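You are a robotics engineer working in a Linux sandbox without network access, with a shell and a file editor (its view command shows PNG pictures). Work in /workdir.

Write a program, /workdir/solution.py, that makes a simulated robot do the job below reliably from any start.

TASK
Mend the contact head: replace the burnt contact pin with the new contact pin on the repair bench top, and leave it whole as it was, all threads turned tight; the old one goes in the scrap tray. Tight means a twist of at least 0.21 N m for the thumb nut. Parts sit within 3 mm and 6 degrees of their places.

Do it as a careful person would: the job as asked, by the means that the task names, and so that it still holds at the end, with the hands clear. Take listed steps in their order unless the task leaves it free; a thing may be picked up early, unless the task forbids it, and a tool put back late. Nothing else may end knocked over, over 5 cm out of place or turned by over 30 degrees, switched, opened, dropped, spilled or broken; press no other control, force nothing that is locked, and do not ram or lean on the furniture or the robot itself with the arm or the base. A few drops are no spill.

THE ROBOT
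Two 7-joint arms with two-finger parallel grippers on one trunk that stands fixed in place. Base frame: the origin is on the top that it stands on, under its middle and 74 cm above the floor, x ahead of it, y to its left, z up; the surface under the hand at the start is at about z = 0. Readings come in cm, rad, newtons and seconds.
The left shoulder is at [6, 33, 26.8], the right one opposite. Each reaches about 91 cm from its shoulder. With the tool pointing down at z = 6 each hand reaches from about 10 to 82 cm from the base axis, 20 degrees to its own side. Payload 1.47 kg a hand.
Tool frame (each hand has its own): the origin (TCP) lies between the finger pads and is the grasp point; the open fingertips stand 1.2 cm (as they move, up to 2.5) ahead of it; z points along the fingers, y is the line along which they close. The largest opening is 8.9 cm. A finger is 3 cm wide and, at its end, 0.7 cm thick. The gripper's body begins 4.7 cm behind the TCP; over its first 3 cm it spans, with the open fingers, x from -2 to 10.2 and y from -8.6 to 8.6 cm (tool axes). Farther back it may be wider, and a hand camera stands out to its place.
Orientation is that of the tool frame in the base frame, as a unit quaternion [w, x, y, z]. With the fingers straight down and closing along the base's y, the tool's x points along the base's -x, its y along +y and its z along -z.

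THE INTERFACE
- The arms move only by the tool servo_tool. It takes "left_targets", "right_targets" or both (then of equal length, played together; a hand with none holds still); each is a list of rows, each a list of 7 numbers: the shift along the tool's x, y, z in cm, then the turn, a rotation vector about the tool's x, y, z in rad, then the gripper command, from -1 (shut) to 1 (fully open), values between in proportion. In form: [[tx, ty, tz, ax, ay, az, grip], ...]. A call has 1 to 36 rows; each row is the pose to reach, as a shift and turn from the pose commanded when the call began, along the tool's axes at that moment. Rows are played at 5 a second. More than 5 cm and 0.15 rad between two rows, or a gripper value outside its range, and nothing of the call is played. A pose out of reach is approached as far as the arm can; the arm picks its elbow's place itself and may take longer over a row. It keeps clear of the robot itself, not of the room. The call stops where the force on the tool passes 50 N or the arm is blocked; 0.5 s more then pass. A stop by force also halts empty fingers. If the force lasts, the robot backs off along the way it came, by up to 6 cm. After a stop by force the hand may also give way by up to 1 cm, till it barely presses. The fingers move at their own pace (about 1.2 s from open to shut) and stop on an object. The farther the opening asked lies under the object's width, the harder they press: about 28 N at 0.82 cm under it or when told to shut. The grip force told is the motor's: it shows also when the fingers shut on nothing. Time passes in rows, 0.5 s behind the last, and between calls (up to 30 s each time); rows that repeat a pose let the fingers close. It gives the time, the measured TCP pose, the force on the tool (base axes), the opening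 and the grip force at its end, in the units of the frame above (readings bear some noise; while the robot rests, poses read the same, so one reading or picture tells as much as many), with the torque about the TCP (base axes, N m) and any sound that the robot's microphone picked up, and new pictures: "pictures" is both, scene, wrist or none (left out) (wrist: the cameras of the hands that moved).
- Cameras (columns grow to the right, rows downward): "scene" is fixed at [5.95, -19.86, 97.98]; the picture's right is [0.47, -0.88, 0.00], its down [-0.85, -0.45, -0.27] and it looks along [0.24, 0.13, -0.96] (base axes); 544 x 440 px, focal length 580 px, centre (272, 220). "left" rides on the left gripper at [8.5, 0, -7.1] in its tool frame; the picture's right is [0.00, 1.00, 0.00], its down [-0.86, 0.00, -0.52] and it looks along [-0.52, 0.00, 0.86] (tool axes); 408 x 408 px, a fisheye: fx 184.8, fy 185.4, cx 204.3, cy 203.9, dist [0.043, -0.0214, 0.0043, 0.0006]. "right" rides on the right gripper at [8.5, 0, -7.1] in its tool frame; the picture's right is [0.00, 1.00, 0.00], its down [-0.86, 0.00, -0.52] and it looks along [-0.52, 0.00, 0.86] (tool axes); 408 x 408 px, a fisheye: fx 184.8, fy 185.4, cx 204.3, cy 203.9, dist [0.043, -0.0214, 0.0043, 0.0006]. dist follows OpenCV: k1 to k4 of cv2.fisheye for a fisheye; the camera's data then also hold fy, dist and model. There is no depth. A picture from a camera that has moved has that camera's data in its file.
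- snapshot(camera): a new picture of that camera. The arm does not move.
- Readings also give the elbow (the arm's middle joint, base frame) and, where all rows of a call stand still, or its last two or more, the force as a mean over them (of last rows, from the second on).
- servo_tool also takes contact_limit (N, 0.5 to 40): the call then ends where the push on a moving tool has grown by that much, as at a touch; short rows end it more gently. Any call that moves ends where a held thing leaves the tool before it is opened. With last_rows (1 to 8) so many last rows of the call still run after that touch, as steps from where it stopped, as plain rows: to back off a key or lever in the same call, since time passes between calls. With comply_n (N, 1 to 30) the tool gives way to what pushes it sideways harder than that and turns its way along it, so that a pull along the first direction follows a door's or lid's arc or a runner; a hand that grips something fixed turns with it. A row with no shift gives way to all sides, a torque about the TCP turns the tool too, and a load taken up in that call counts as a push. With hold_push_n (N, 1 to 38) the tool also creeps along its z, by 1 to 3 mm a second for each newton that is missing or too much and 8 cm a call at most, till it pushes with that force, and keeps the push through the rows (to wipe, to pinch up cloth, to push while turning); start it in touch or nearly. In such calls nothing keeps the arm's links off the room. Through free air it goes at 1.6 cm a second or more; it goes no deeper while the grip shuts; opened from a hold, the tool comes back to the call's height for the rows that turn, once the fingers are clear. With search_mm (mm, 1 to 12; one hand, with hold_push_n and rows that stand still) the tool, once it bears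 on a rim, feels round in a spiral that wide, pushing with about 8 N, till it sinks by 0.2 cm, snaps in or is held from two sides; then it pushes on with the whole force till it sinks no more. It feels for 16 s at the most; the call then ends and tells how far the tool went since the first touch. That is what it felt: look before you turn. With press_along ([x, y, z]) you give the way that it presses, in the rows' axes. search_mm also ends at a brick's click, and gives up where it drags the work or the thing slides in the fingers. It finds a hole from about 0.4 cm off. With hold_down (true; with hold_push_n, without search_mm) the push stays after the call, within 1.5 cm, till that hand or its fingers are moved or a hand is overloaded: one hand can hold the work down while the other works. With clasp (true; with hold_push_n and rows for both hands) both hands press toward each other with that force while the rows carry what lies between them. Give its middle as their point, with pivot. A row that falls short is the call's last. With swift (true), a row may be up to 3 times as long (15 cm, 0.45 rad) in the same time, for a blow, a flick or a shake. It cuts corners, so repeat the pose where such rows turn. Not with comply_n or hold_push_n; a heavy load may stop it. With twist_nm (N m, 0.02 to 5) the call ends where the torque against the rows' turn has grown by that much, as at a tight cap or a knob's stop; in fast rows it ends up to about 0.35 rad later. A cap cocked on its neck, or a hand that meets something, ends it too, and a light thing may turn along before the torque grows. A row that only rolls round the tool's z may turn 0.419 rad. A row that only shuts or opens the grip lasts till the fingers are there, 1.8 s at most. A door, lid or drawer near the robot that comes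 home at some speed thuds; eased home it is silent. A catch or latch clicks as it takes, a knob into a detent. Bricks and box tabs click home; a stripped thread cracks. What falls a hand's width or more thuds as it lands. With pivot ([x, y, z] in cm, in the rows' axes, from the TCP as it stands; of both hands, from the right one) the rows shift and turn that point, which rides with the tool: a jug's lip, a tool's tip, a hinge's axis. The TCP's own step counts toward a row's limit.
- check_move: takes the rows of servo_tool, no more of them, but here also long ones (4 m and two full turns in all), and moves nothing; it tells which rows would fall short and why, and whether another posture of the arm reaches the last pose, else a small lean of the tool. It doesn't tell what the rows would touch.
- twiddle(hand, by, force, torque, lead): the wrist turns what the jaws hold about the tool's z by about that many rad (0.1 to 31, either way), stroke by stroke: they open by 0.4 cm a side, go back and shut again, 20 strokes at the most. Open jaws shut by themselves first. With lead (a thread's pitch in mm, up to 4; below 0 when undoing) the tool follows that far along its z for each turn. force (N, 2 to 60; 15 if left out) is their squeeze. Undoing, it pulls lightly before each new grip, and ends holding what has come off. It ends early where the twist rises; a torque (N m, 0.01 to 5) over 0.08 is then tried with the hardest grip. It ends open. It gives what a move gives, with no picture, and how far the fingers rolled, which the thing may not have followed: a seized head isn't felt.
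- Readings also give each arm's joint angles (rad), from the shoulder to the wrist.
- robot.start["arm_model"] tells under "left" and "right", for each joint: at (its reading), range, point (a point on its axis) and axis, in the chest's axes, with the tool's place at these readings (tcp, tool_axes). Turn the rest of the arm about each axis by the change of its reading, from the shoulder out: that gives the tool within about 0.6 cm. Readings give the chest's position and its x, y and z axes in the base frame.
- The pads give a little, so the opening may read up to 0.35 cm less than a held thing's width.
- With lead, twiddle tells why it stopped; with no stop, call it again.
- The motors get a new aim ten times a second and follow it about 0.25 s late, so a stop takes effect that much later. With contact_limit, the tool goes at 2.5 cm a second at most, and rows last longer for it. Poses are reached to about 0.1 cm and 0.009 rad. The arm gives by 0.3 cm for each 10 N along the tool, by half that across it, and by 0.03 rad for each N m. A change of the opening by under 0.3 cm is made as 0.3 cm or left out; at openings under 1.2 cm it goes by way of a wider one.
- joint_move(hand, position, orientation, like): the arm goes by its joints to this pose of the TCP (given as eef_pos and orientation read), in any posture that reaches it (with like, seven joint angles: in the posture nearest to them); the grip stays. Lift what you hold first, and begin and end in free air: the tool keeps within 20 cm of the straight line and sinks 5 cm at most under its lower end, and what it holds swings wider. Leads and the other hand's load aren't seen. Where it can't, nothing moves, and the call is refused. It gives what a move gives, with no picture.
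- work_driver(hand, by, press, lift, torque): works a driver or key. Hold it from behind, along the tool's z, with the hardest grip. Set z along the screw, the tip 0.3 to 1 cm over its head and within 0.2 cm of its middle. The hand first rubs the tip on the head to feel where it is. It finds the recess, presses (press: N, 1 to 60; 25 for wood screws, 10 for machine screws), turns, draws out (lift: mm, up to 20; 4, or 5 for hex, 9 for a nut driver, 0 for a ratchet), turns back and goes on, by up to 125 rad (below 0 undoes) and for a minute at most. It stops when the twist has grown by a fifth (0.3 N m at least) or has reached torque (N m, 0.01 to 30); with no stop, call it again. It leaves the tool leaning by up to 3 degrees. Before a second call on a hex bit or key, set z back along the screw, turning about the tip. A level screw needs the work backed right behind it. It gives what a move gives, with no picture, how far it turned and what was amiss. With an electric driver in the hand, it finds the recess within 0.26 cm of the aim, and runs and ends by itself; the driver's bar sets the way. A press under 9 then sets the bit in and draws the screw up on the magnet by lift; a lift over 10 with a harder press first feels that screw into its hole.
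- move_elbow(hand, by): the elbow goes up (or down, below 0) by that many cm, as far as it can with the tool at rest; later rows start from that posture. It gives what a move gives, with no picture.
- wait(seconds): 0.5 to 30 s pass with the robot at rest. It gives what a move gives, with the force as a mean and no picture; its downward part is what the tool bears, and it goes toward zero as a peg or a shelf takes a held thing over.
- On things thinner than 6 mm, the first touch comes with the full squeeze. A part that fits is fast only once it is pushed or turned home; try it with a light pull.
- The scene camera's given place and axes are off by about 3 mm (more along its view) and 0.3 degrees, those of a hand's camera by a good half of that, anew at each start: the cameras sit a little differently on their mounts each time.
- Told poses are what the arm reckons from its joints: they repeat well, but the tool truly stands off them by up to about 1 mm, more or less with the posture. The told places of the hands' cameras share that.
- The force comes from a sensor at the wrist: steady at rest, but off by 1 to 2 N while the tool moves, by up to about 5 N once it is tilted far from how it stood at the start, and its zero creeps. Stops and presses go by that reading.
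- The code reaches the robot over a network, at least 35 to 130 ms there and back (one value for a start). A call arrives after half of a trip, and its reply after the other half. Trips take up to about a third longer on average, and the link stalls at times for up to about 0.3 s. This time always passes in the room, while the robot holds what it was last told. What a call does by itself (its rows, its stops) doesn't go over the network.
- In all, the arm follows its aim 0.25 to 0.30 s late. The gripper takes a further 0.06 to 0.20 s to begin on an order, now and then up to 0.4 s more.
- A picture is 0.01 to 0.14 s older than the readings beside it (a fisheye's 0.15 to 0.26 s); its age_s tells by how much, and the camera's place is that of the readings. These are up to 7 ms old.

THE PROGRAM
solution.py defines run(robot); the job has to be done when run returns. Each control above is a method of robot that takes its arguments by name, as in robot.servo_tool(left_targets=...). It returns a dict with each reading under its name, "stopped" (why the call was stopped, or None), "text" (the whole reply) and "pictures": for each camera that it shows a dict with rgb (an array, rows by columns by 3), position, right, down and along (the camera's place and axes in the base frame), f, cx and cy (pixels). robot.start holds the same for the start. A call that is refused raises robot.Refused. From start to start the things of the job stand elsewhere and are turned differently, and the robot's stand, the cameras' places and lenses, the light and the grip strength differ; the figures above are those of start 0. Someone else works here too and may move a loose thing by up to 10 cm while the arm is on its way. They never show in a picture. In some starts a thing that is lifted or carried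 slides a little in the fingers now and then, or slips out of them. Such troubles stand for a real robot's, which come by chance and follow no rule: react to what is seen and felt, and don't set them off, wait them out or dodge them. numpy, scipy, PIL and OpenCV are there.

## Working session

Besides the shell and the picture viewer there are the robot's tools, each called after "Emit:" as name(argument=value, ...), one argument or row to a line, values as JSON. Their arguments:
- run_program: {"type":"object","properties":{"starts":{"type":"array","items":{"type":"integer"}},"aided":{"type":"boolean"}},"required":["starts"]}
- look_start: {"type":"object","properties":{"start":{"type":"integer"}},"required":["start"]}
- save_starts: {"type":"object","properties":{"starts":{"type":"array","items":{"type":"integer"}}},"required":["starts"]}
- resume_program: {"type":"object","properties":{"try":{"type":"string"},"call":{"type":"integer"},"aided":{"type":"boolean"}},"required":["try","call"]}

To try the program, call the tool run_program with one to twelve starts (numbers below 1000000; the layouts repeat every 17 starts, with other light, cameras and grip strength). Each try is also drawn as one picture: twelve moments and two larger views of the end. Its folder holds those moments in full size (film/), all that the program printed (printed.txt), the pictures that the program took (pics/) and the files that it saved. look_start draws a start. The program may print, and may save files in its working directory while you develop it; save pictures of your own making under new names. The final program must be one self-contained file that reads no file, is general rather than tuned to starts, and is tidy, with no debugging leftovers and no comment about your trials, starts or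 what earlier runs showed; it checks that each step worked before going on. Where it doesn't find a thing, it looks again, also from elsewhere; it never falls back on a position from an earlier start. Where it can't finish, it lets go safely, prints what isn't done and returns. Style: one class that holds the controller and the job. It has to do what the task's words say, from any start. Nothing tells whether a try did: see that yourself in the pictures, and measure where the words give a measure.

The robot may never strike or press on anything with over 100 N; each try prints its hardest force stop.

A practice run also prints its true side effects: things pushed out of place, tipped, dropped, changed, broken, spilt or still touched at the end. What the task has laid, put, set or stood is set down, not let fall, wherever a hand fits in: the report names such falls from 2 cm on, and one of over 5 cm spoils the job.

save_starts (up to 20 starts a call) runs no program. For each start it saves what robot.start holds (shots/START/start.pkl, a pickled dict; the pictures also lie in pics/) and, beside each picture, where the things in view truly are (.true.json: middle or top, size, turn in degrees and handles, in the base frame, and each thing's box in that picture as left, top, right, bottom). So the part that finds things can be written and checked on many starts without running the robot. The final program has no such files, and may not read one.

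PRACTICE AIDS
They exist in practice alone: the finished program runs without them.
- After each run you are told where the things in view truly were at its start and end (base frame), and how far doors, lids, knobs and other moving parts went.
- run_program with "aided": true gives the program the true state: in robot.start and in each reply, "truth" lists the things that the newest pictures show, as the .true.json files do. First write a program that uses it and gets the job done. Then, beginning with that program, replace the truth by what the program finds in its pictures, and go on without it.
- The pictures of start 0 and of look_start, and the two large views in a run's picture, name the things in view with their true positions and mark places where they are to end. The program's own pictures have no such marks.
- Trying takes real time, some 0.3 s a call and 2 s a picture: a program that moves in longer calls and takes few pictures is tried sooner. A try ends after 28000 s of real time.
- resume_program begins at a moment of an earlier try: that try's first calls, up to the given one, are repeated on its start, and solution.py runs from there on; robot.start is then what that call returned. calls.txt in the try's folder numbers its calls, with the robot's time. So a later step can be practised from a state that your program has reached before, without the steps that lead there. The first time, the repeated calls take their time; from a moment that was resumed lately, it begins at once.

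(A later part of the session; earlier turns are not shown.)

View /workdir/pics/a.png

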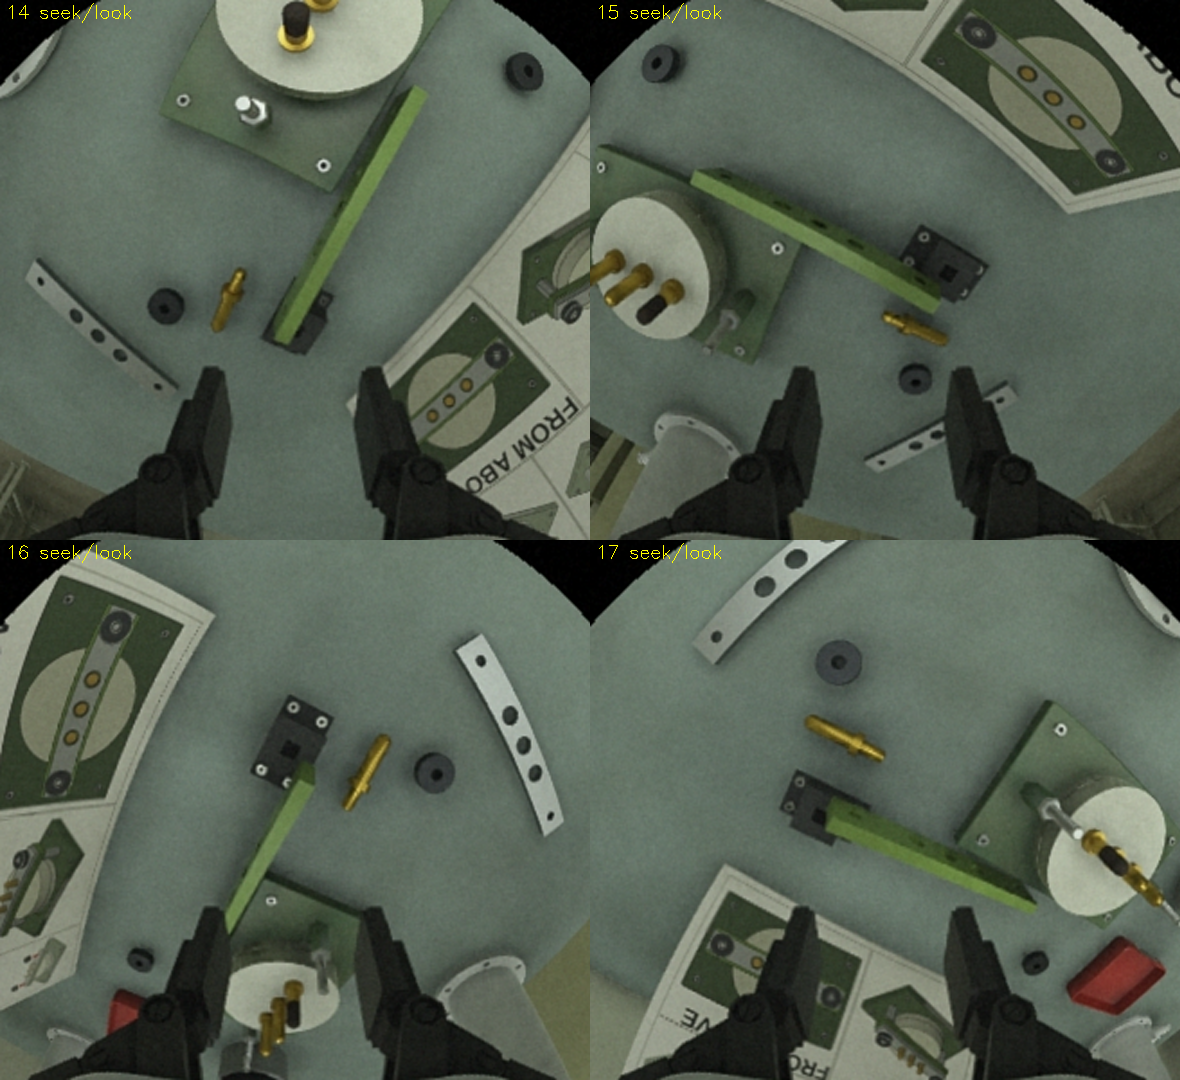

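```bash
cd /workdir && wc -l src/* && cat src/a_head.py src/b_vision.py
```

```text
  232 src/a_head.py
  200 src/b_vision.py
  154 src/c_search.py
  268 src/d_motion.py
  169 src/e_find.py
  271 src/f_handle.py
  159 src/g_job.py
 1453 total
"""Replace the burnt pin of the contact head. Lengths are in cm, angles in rad, forces in N."""
import heapq
from itertools import product
from types import SimpleNamespace

import cv2
import numpy as np
from scipy.ndimage import map_coordinates
from scipy.spatial.transform import Rotation

UP = np.array([0.0, 0.0, 1.0])
SHOULDERS = {"left": np.array([6.0, 33.0]), "right": np.array([6.0, -33.0])}
FULL_GAP = 8.88
FINGERTIP = 2.46  # how far nearly shut fingers reach past the TCP
PAD = 1.5  # half the width of a finger
LEAN_RANGE = (-0.6, 1.16)  # how far the camera's side of the hand can be lowered and raised close to the bench
WRIST_RANGE = 2.7  # greatest angle between the hand's heading and the arm's direction
CELL = 0.3  # grid of the maps that pictures are laid onto

# The head, in its own frame: x along the bars, z up from the bench.
PLATE_Z, DISC_Z, TOP_Z = 1.63, 5.0, 9.4
STUD_X, STUD_TOP = 7.6, 9.2
SOCKET_X = (-2.8, 0.0, 2.8)
PITCH, THREAD_TURNS = 0.125, 6.0
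TRAY_FLOOR = 0.4
CARRY_Z = 11.0  # the lowest point of the hand or its load travels this high
SURVEY_Z = 32.0  # above everything that stands on the bench
TWIST = 0.27  # N m, well over the 0.21 that counts as tight

# The jaws take a part by its width, at a level over its foot, and reach down by the depth from there.
# It shows as the material. Its rests are the tilts at which it can lie, and how far it can rock from them on an edge.
PARTS = {name: SimpleNamespace(width=width, level=level, depth=depth, material=material, rests=rests)
         for name, width, level, depth, material, rests in (
             ("nut", 3.0, 0.74, 0.72, "dark", ((0.0, 0.7), (np.pi / 2, 0.0), (np.pi, 0.7))),
             ("clamp bar", 2.6, 0.4, 0.4, "steel", ((0.0, 0.8),)),
             ("guide bar", 3.4, 0.5, 0.5, "lime", ((0.0, 0.8),)),
             ("new pin", 1.2, 4.5, 1.35, "gold", ((0.0, 0.0), (1.645, 0.8))),
             ("burnt pin", 1.2, 4.5, 1.35, "burnt", ((0.0, 0.0), (1.645, 0.8))))}

# Weights on bench-relative RGB under which a surface is brighter than what lies beside it.
CONTRAST = {
    "light": (0.4, 0.3, 0.3),
    "dark": (-0.4, -0.4, -0.3),
    "green": (-0.6, 2.4, -2.0),
    "gold": (1.3, 0.3, -1.8),
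    "red": (1.0, -0.6, -0.5),
}


def wrap(angle):
    return (angle + np.pi) % (2 * np.pi) - np.pi


def unit(vectors):
    return vectors / np.maximum(np.linalg.norm(vectors, axis=-1, keepdims=True), 1e-9)


def ramp(value, low, high):
    return np.clip((value - low) / (high - low), 0, 1)


def direction(angle):
    return np.array([np.cos(angle), np.sin(angle)])


def frame(x=0.0, y=0.0, z=0.0, rx=0.0, ry=0.0, yaw=0.0):
    """A 4 x 4 pose from a shift and a rotation vector."""
    pose = np.eye(4)
    pose[:3, :3] = Rotation.from_rotvec([rx, ry, yaw]).as_matrix()
    pose[:3, 3] = x, y, z
    return pose


def hand_pose(xy, z, heading, lean=0.0):
    """A tool pose with the fingers down and the camera's side toward the heading, raised by the lean."""
    return frame(xy[0], xy[1], z, yaw=heading) @ frame(ry=-lean) @ frame(rx=np.pi)


def raised(pose, by):
    return frame(z=by) @ pose


def grounded(pose):
    return frame(*pose[:2, 3], yaw=yaw_of(pose))


def stands(pose):
    """Whether a pose is about upright and on the bench."""
    return pose[2, 2] > 0.985 and abs(pose[2, 3]) < 0.3


def placed(pose, points):
    return np.asarray(points) @ pose[:3, :3].T + pose[:3, 3]


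def yaw_of(pose):
    return np.arctan2(pose[1, 0], pose[0, 0])


def lean_of(pose):
    return np.arcsin(np.clip(pose[2, 0], -1, 1))


def release_lean(grip):
    """The hand's lean that brings a part, held as the grip says, nearest to upright."""
    return np.clip(np.arctan2(grip[0, 2], -grip[2, 2]), *LEAN_RANGE)


def is_round(name):
    return name == "nut" or "pin" in name


def apart(pose, other):
    """The distance and the angle between two poses."""
    step = np.linalg.inv(pose) @ other
    return np.linalg.norm(step[:3, 3]), np.arccos(np.clip((np.trace(step) - 2) / 2, -1, 1))


def solid(colour, size, z0, z1, at=(0.0, 0.0), shows="outline"):
    """An upright cylinder (size: radius) or box (size: two half lengths) with points along its edges.

    shows tells which edges a picture can be trusted for: the whole "outline", its upper part (the "skyline"),
    the top "rim", the rim of a "hole", or "nothing" for a solid that only hides others.
    """
    if np.isscalar(size):
        count = int(np.clip(size * 20, 12, 96))
        sides = direction(np.arange(count) * 2 * np.pi / count).T
        reach = np.full(count, size)
        rim, rim_sides = sides * size, sides
        corners = unit(sides + np.roll(sides, -1, 0)) * size
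    else:
        sides = np.array([[1.0, 0], [0, 1], [-1, 0], [0, -1]])
        reach = np.tile(size, 2)
        corners = (sides + np.roll(sides, -1, 0)) * size
        counts = [max(2, int(size[(k + 1) % 2] * 5)) for k in range(4)]
        rim = np.vstack([np.linspace(corners[k - 1], corners[k], n + 2)[1:-1] for k, n in enumerate(counts)])
        rim_sides = np.repeat(sides, counts, 0)

    def lifted(flat, z=0.0):
        return np.c_[flat, np.full(len(flat), z)]

    ups = np.tile(UP, (len(rim), 1))
    edges = [(lifted(rim + at, z1), lifted(rim_sides), ups)]
    if shows in ("outline", "hole"):
        edges.append((lifted(rim + at, z0), lifted(rim_sides), -ups))
    if shows == "outline":
        for z in np.linspace(z0, z1, int((z1 - z0) / 0.25) + 2)[1:-1]:
            edges.append((lifted(corners + at, z), lifted(sides), lifted(np.roll(sides, -1, 0))))
    points, faces_a, faces_b = (np.vstack(column) for column in zip(*edges))
    return SimpleNamespace(
        colour=colour, shows=shows, middle=np.array([*at, (z0 + z1) / 2]), points=points, faces_a=faces_a, faces_b=faces_b,
        normals=np.vstack([lifted(sides), UP, -UP]), offsets=np.r_[reach + sides @ at, z1, -z0])


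def bar(colour, half_width, thickness, stud_hole, pin_hole):
    holes = [(stud_hole, x) for x in (-STUD_X, STUD_X)] + [(pin_hole, x) for x in SOCKET_X]
    return [solid(colour, (9.2, half_width), 0, thickness)] + [
        solid(None, radius, 0, thickness, (x, 0), "hole") for radius, x in holes]


def pin(colour):
    return [solid("gold", 0.42, 0, 1.75), solid("gold", 0.87, 1.75, 2.3), solid("gold", 0.6, 2.3, 3.7),
            solid(colour, 0.6, 3.7, 5.5), solid(colour, 0.47, 5.5, 5.9), solid(colour, 0.26, 5.9, 6.08)]


def patch(material, z, weight, band, half=(0.0, 0.0), x=0.0):
    """A level area that should (or, with a weight below zero, should not) look like a material.

    It is made of the points whose distance from a rectangle round (x, 0) lies within band.
    """
    return SimpleNamespace(material=material, z=z, weight=weight, band=band, half=half, x=x)


# Things as the cameras see them.
SHAPES = {
    "head": [solid("green", (10.0, 6.5), 0, PLATE_Z, shows="skyline"),
             solid("light", 5.6, PLATE_Z, DISC_Z, shows="rim"),
             solid(None, (9.5, 2.1), DISC_Z, TOP_Z, shows="nothing")]
    + [solid(None, 1.0, PLATE_Z, DISC_Z, (x, 0), "nothing") for x in (-STUD_X, STUD_X)]
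    + [solid("dark", 0.173, PLATE_Z, PLATE_Z + 0.54, at, "hole") for at in product((-8.5, 8.5), (-5.0, 5.0))],
    "nut": [solid("dark", 1.5, 0.56, 1.47), solid("dark", 0.9, 0, 0.56), solid("dark", 0.455, 0, 1.47, shows="hole")],
    "clamp bar": bar(None, 1.3, 0.8, 0.47, 0.745),
    "guide bar": bar("green", 1.7, 1.0, 0.44, 0.65),
    "sound pin": pin("gold"),
    "new pin": pin("gold"),
    "burnt pin": pin("dark"),
    "tray": [solid("red", (6.4, 4.9), 1.2, 2.5)],
}
# Things as they stand in the way, and points on their outsides.
BODIES = {name: [body for body in shape if body.shows != "hole"] for name, shape in SHAPES.items()}
BODIES["head"] = SHAPES["head"][:2] + [solid(None, radius, PLATE_Z, top, (x, 0)) for x in (-STUD_X, STUD_X)
                                       for radius, top in ((1.0, 5.6), (0.4, STUD_TOP))]
BODIES["tray"] = [solid(None, (6.5, 5.0), 0, TRAY_FLOOR)] + [
    solid(None, size, 0, 2.5, side * np.array(at)) for side in (-1, 1)
    for size, at in (((0.25, 5.0), (6.25, 0)), ((6.5, 0.25), (0, 4.75)))]
OUTLINES = {name: np.vstack([body.points[::3] for body in bodies]) for name, bodies in BODIES.items()}
# Things as they are searched for.
PATCHES = {
    "head": [patch("green", PLATE_Z, 0.35, (0.01, 1.3), (8.5, 5.0)), patch("bench", 1.0, 0.2, (0.8, 2.5), (10.0, 6.5)),
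             patch("light", DISC_Z, 0.45, (2.5, 5.2)), patch("light", DISC_Z, -0.3, (6.3, 7.5)),
             patch("gold", 8.0, 0.3, (0, 0.6), (2.8, 0.0))],
    "nut": [patch("dark", 1.2, 1.0, (0, 1.3)), patch("dark", 1.2, -1.0, (2.1, 2.8))],
    "clamp bar": [patch("steel", 0.8, 1.2, (0, 0.01), (9.0, 1.1)), patch("steel", 0.8, -1.0, (0.6, 1.6), (9.2, 1.3))],
    "guide bar": [patch("lime", 0.8, 1.3, (0, 0.01), (9.0, 1.5)), patch("lime", 0.8, -1.2, (0.7, 1.7), (9.2, 1.7))],
    "new pin": [patch("gold", 2.0, 0.35, (0, 0.7)), patch("gold", 3.8, 0.35, (0, 0.45)), patch("gold", 5.6, 0.3, (0, 0.4)),
                patch("gold", 8.5, -0.3, (0, 0.4)), patch("light", 3.0, -0.7, (1.3, 2.5))],
    "burnt pin": [patch("gold", 2.0, 0.5, (0, 0.7)), patch("dark", 4.8, 0.5, (0, 0.45))],
    "tray": [patch("red", 1.5, 1.0, (0, 0.01), (6.2, 4.7)), patch("red", 1.5, -1.0, (0.9, 2.0), (6.5, 5.0))],
}


class ContactHeadRepair:
    """Takes the head apart with one arm, swaps the pin and builds the head up again.

    An InterruptedError means that a step has to be begun again, a RuntimeError that the job cannot go on.
    """

    def __init__(self, robot):
        self.robot = robot
        self.reading = robot.start
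        self.hand = "right"
        self.aim = self.tool  # the pose last asked for, which later rows count from
        self.gap = FULL_GAP  # the opening last asked for
        self.mount = np.zeros(6)  # how far the hand's camera sits off its told place
        self.tints = {}  # the bench's tint as each camera has seen it from high up
        self.things = []
        self.held = None
        self.mishaps = []  # tool poses that turned out to be no good
        self.head = self.tray = None
        self.bench_map = None
        self.undone = ["the whole job"]

    # ------------------------------------------------------------------ pictures

    def make_view(self, picture, tool=None, gap=None):
        """A picture with its camera, its colours relative to the bench's, and a mask of usable pixels."""
        view = SimpleNamespace(
            told=(np.array(picture["position"], float),
                  np.array([picture[axis] for axis in ("right", "down", "along")], float)),
            focal=np.array([picture["f"], picture.get("fy", picture["f"])]),
            centre=np.array([picture["cx"], picture["cy"]]),
            dist=picture["dist"] if picture.get("model") == "fisheye" else None, tool=tool)
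        self.correct(view, np.zeros(6) if tool is None else self.mount)
        rgb = np.asarray(picture["rgb"], np.float32)
        view.mask = np.ones(rgb.shape[:2], np.uint8)
        if view.dist is not None:
            rows, columns = np.indices(view.mask.shape)
            view.mask[(np.hypot(columns - view.centre[0], rows - view.centre[1]) > 200) | (rows > 312)] = 0
        if tool is not None:
            self.mask_fingers(view, gap)
        smooth = cv2.GaussianBlur(rgb, (0, 0), 1.0) + 2
        bench = self.bench_colour(view, smooth)
        view.image = (rgb + 2) / bench
        view.classes = self.classify(smooth / bench)
        return view

    @staticmethod
    def correct(view, mount):
        """Apply a shift and turn, in the camera's axes, to the told place of a camera."""
        position, axes = view.told
        view.position = position + mount[:3] @ axes
        view.axes = Rotation.from_rotvec(mount[3:]).as_matrix() @ axes

    @staticmethod
    def project(view, points):
        local = (points - view.position) @ view.axes.T
        if view.dist is None:
            scale = 1 / np.maximum(local[..., 2], 1e-3)
        else:
            radius = np.hypot(local[..., 0], local[..., 1]) + 1e-9
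            angle = np.minimum(np.arctan2(radius, local[..., 2]), 1.5)
            scale = angle * np.polyval([*view.dist[::-1], 1], angle ** 2) / radius
        return view.centre + view.focal * local[..., :2] * scale[..., None]

    def mask_fingers(self, view, gap):
        tip = 1.2 + (FINGERTIP - 1.2) * np.sqrt(ramp(gap, FULL_GAP, 3.5))
        for side in (-1, 1):
            for width, front in ((1.0, tip + 0.3), (1.6, tip - 1.4), (3.0, tip - 4.2)):
                corners = [(x, side * y, z) for x in (-1.6, 1.2) for y in (gap / 2 - 0.05, gap / 2 + width)
                           for z in (-4.5, front)]
                pixels = self.project(view, placed(view.tool, corners)).round().astype(np.int32)
                cv2.fillConvexPoly(view.mask, cv2.convexHull(pixels), 0)

    @staticmethod
    def sample(layer, pixels):
        pixels = np.clip(pixels, -9, 9999).astype(np.float32)
        return cv2.remap(layer, pixels[..., 0], pixels[..., 1], cv2.INTER_LINEAR)

    def bench_colour(self, view, smooth):
        """The bench's colour in a view; its tint is the commonest greenish one in views from high up."""
        spots = np.stack(np.meshgrid(np.arange(0, 60, 0.7), np.arange(-45, 45, 0.7), [0.0]), -1)[:, :, 0]
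        pixels = self.project(view, spots)
        colours = np.log(self.sample(smooth, pixels)[self.sample(view.mask, pixels) > 0])
        tints = colours[:, [0, 2]] - colours[:, [1]]
        known = self.tints.setdefault("scene" if view.tool is None else self.hand, [])

        def near(tint, radius):
            distance = np.linalg.norm(tints - tint, axis=1)
            return distance <= max(radius, np.quantile(distance, 0.02))

        if view.position[2] > SURVEY_Z or not known:
            likely = (np.abs(tints.sum(1) + 0.2) < 0.07) & (colours[:, 1] > 3.7)
            tint = np.median(tints[likely] if likely.sum() > 50 else tints, axis=0)
            for radius in (0.05, 0.04, 0.03, 0.03):
                tint = tints[near(tint, radius)].mean(0)
            known.append(tint)
        tint = np.median(known, axis=0)
        return np.exp(np.median(colours[near(tint, 0.03), 1]) + np.insert(tint, 1, 0)).astype(np.float32)

    @staticmethod
    def classify(relative):
        """How much each pixel looks like each material, from 0 to 1."""
        red, light, blue = np.moveaxis(np.log(relative), -1, 0)
        red, blue = red - light, blue - light
        grey = ramp(red + blue, 0.04, 0.11) * ramp(red, 0.35, 0.2)
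        classes = {
            "bench": ramp(np.hypot(red, blue), 0.075, 0.04) * ramp(light, -0.85, -0.65) * ramp(light, 0.55, 0.4),
            "green": ramp(blue, -0.04, -0.1) * ramp(red, 0.05, 0.0),
            "light": ramp(light, 0.0, 0.25) * ramp(red, 0.02, 0.06),
            "steel": ramp(red, 0.025, 0.055) * ramp(red, 0.25, 0.15) * ramp(blue, -0.1, -0.05) * ramp(light, -0.75, -0.5),
            "dark": np.maximum(ramp(light, -0.6, -0.85) * ramp(blue, -0.3, -0.15) * ramp(red, 0.5, 0.3),
                               grey * ramp(light, -0.1, -0.28)),
            "gold": ramp(red - blue, 0.3, 0.65) * ramp(blue, -0.15, -0.35) * ramp(red, 0.03, 0.13) * ramp(red, 0.75, 0.55),
            "red": ramp(red, 0.4, 0.7) * ramp(blue, -0.4, -0.2),
        }
        classes["lime"] = classes["green"] * (0.45 + 0.55 * ramp(light - blue, 0.08, 0.25))
        classes["burnt"] = np.maximum(classes["gold"], classes["dark"])
        return {name: layer.astype(np.float32) for name, layer in classes.items()}

    # ------------------------------------------------------------------ fitting shapes to edges

    @staticmethod
    def entry(body, origin, rays):
        """How far along each ray it enters a convex solid; infinite where it misses."""
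        slope = rays @ body.normals.T
        crossing = (body.offsets - body.normals @ origin) / np.where(np.abs(slope) < 1e-9, 1e-9, slope)
        near = np.where(slope < -1e-9, crossing, -np.inf).max(1)
        far = np.where(slope >= -1e-9, crossing, np.inf).min(1)
        return np.where(near < far, near, np.inf)

    def visible_edges(self, view, shape, pose):
        """The edge points of a shape that the view shows: place, outward step and colour of each."""
        eye = placed(np.linalg.inv(pose), view.position)
        bodies = [body for body in shape if body.shows != "hole"]
        found = []
        for body in shape:
            if body.shows == "nothing":
                continue
            sight = body.points - eye
            front_a, front_b = (sight * body.faces_a).sum(1) < 0, (sight * body.faces_b).sum(1) < 0
            shown = front_a != front_b if body.shows in ("outline", "skyline") else front_b
            points, sight = body.points[shown], sight[shown]
            outward = body.faces_a[shown] + (body.faces_b[shown] if body.shows == "outline" else 0)
            along = np.cross(body.faces_a[shown], body.faces_b[shown])
            across = unit(np.cross(along, sight))
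            across *= np.sign((across * outward).sum(1))[:, None]
            clear = self.sample(view.mask, self.project(view, placed(pose, np.vstack([points, eye])))[None])[0, :-1] > 0
            for other in bodies:
                if other is not body:
                    depth = self.entry(other, eye, sight + 0.12 * across)
                    merges = other.colour == body.colour and body.shows == "outline"
                    clear &= np.isinf(depth) if merges else depth > 0.97
            found += [(point, step, body.colour) for point, step in zip(points[clear], across[clear])]
        return found

    def match_edges(self, view, shape, pose, reach):
        """Look up to reach pixels to both sides of each edge point for the edge in the picture."""
        found = self.visible_edges(view, shape, pose)
        points, steps = (np.array([edge[k] for edge in found]).reshape(-1, 3) for k in (0, 1))
        pixels = self.project(view, placed(pose, points))
        normals = unit(self.project(view, placed(pose, points + 0.01 * steps)) - pixels)
        offsets = np.arange(-reach - 1, reach + 1.01, 0.25)
        spots = (pixels[:, None, None] + normals[:, None, None] * offsets[:, None, None]
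                 + (normals[:, ::-1] * (1, -1))[:, None, None] * np.array([-0.8, 0, 0.8])[:, None])
        profile = np.stack([map_coordinates(view.image[..., k], (spots[..., 1], spots[..., 0]), order=1).mean(2)
                            for k in range(3)], -1)
        change = profile[:, :-6] - profile[:, 6:]
        weights = np.array([CONTRAST.get(edge[2], (0, 0, 0)) for edge in found]).reshape(-1, 3)
        level = change.mean(2, keepdims=True)
        any_change = np.linalg.norm(level / 1.7 + 2.0 * (change - level), axis=2)
        strength = np.where(weights.any(1)[:, None], np.einsum("nsc,nc->ns", change, weights), any_change)
        offsets = offsets[3:-3]
        peak = (strength[:, 1:-1] >= strength[:, :-2]) & (strength[:, 1:-1] > strength[:, 2:])
        best = (strength[:, 1:-1] * peak * np.exp(-0.5 * (offsets[1:-1] / reach) ** 2)).argmax(1) + 1
        before, top, after = (strength[np.arange(len(best)), best + k] for k in (-1, 0, 1))
        shift = offsets[best] + 0.25 * np.clip(0.5 * (after - before) / np.maximum(2 * top - before - after, 1e-6), -1, 1)
        weight = ramp(top, 0.025, 0.1) * peak[np.arange(len(best)), best - 1]
        return SimpleNamespace(view=view, points=points, normals=normals, weight=weight,
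                               pixels=pixels + normals * shift[:, None])

    def fit(self, views, name, pose, slack, reaches=(5, 3, 2, 1.5), mount_slack=(0,) * 6):
        """Move a shape until its edges lie on the pictures' edges.

        slack is how far the pose may be off along and about level axes turned like it, mount_slack the
        same for the camera's mount; zero fixes a value. Returns the pose and the share of edge points that agree.
        """
        spread = np.r_[slack, mount_slack]
        free = np.flatnonzero(spread)
        values = np.r_[np.zeros(6), self.mount]
        calibrating = any(mount_slack)
        level = frame(*pose[:3, 3], yaw=yaw_of(pose))
        tilt = np.linalg.inv(level) @ pose

        def posed(trial):
            return level @ frame(*trial[:6]) @ tilt

        def errors(matches, trial):
            if calibrating:
                for view in views:
                    self.correct(view, trial[6:])
            moved = posed(trial)
            return np.concatenate([((self.project(m.view, placed(moved, m.points)) - m.pixels) * m.normals).sum(1)
                                   for m in matches])

        for reach in reaches:
            matches = [self.match_edges(view, SHAPES[name], posed(values), reach) for view in views]
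            trust = np.concatenate([match.weight for match in matches])
            if len(trust) < 8:
                return pose, 0.0
            error = errors(matches, values)
            slopes = np.stack([(errors(matches, values + 1e-4 * np.eye(12)[k]) - error) / 1e-4 for k in free], 1)
            step = np.zeros(len(free))
            for scale in np.geomspace(reach, max(0.3, reach / 5), 6):
                weighted = slopes.T * trust / (1 + ((error + slopes @ step) / scale) ** 2) / 0.5
                step = -np.linalg.solve(weighted @ slopes + np.diag(spread[free] ** -2.0),
                                        weighted @ error + values[free] / spread[free] ** 2)
            values[free] += step
            error = errors(matches, values)
        if calibrating:
            self.mount = values[6:]
        return posed(values), float(np.mean((np.abs(error) < (0.8 if self.mount.any() else 1.8)) * (trust > 0.25)))
```

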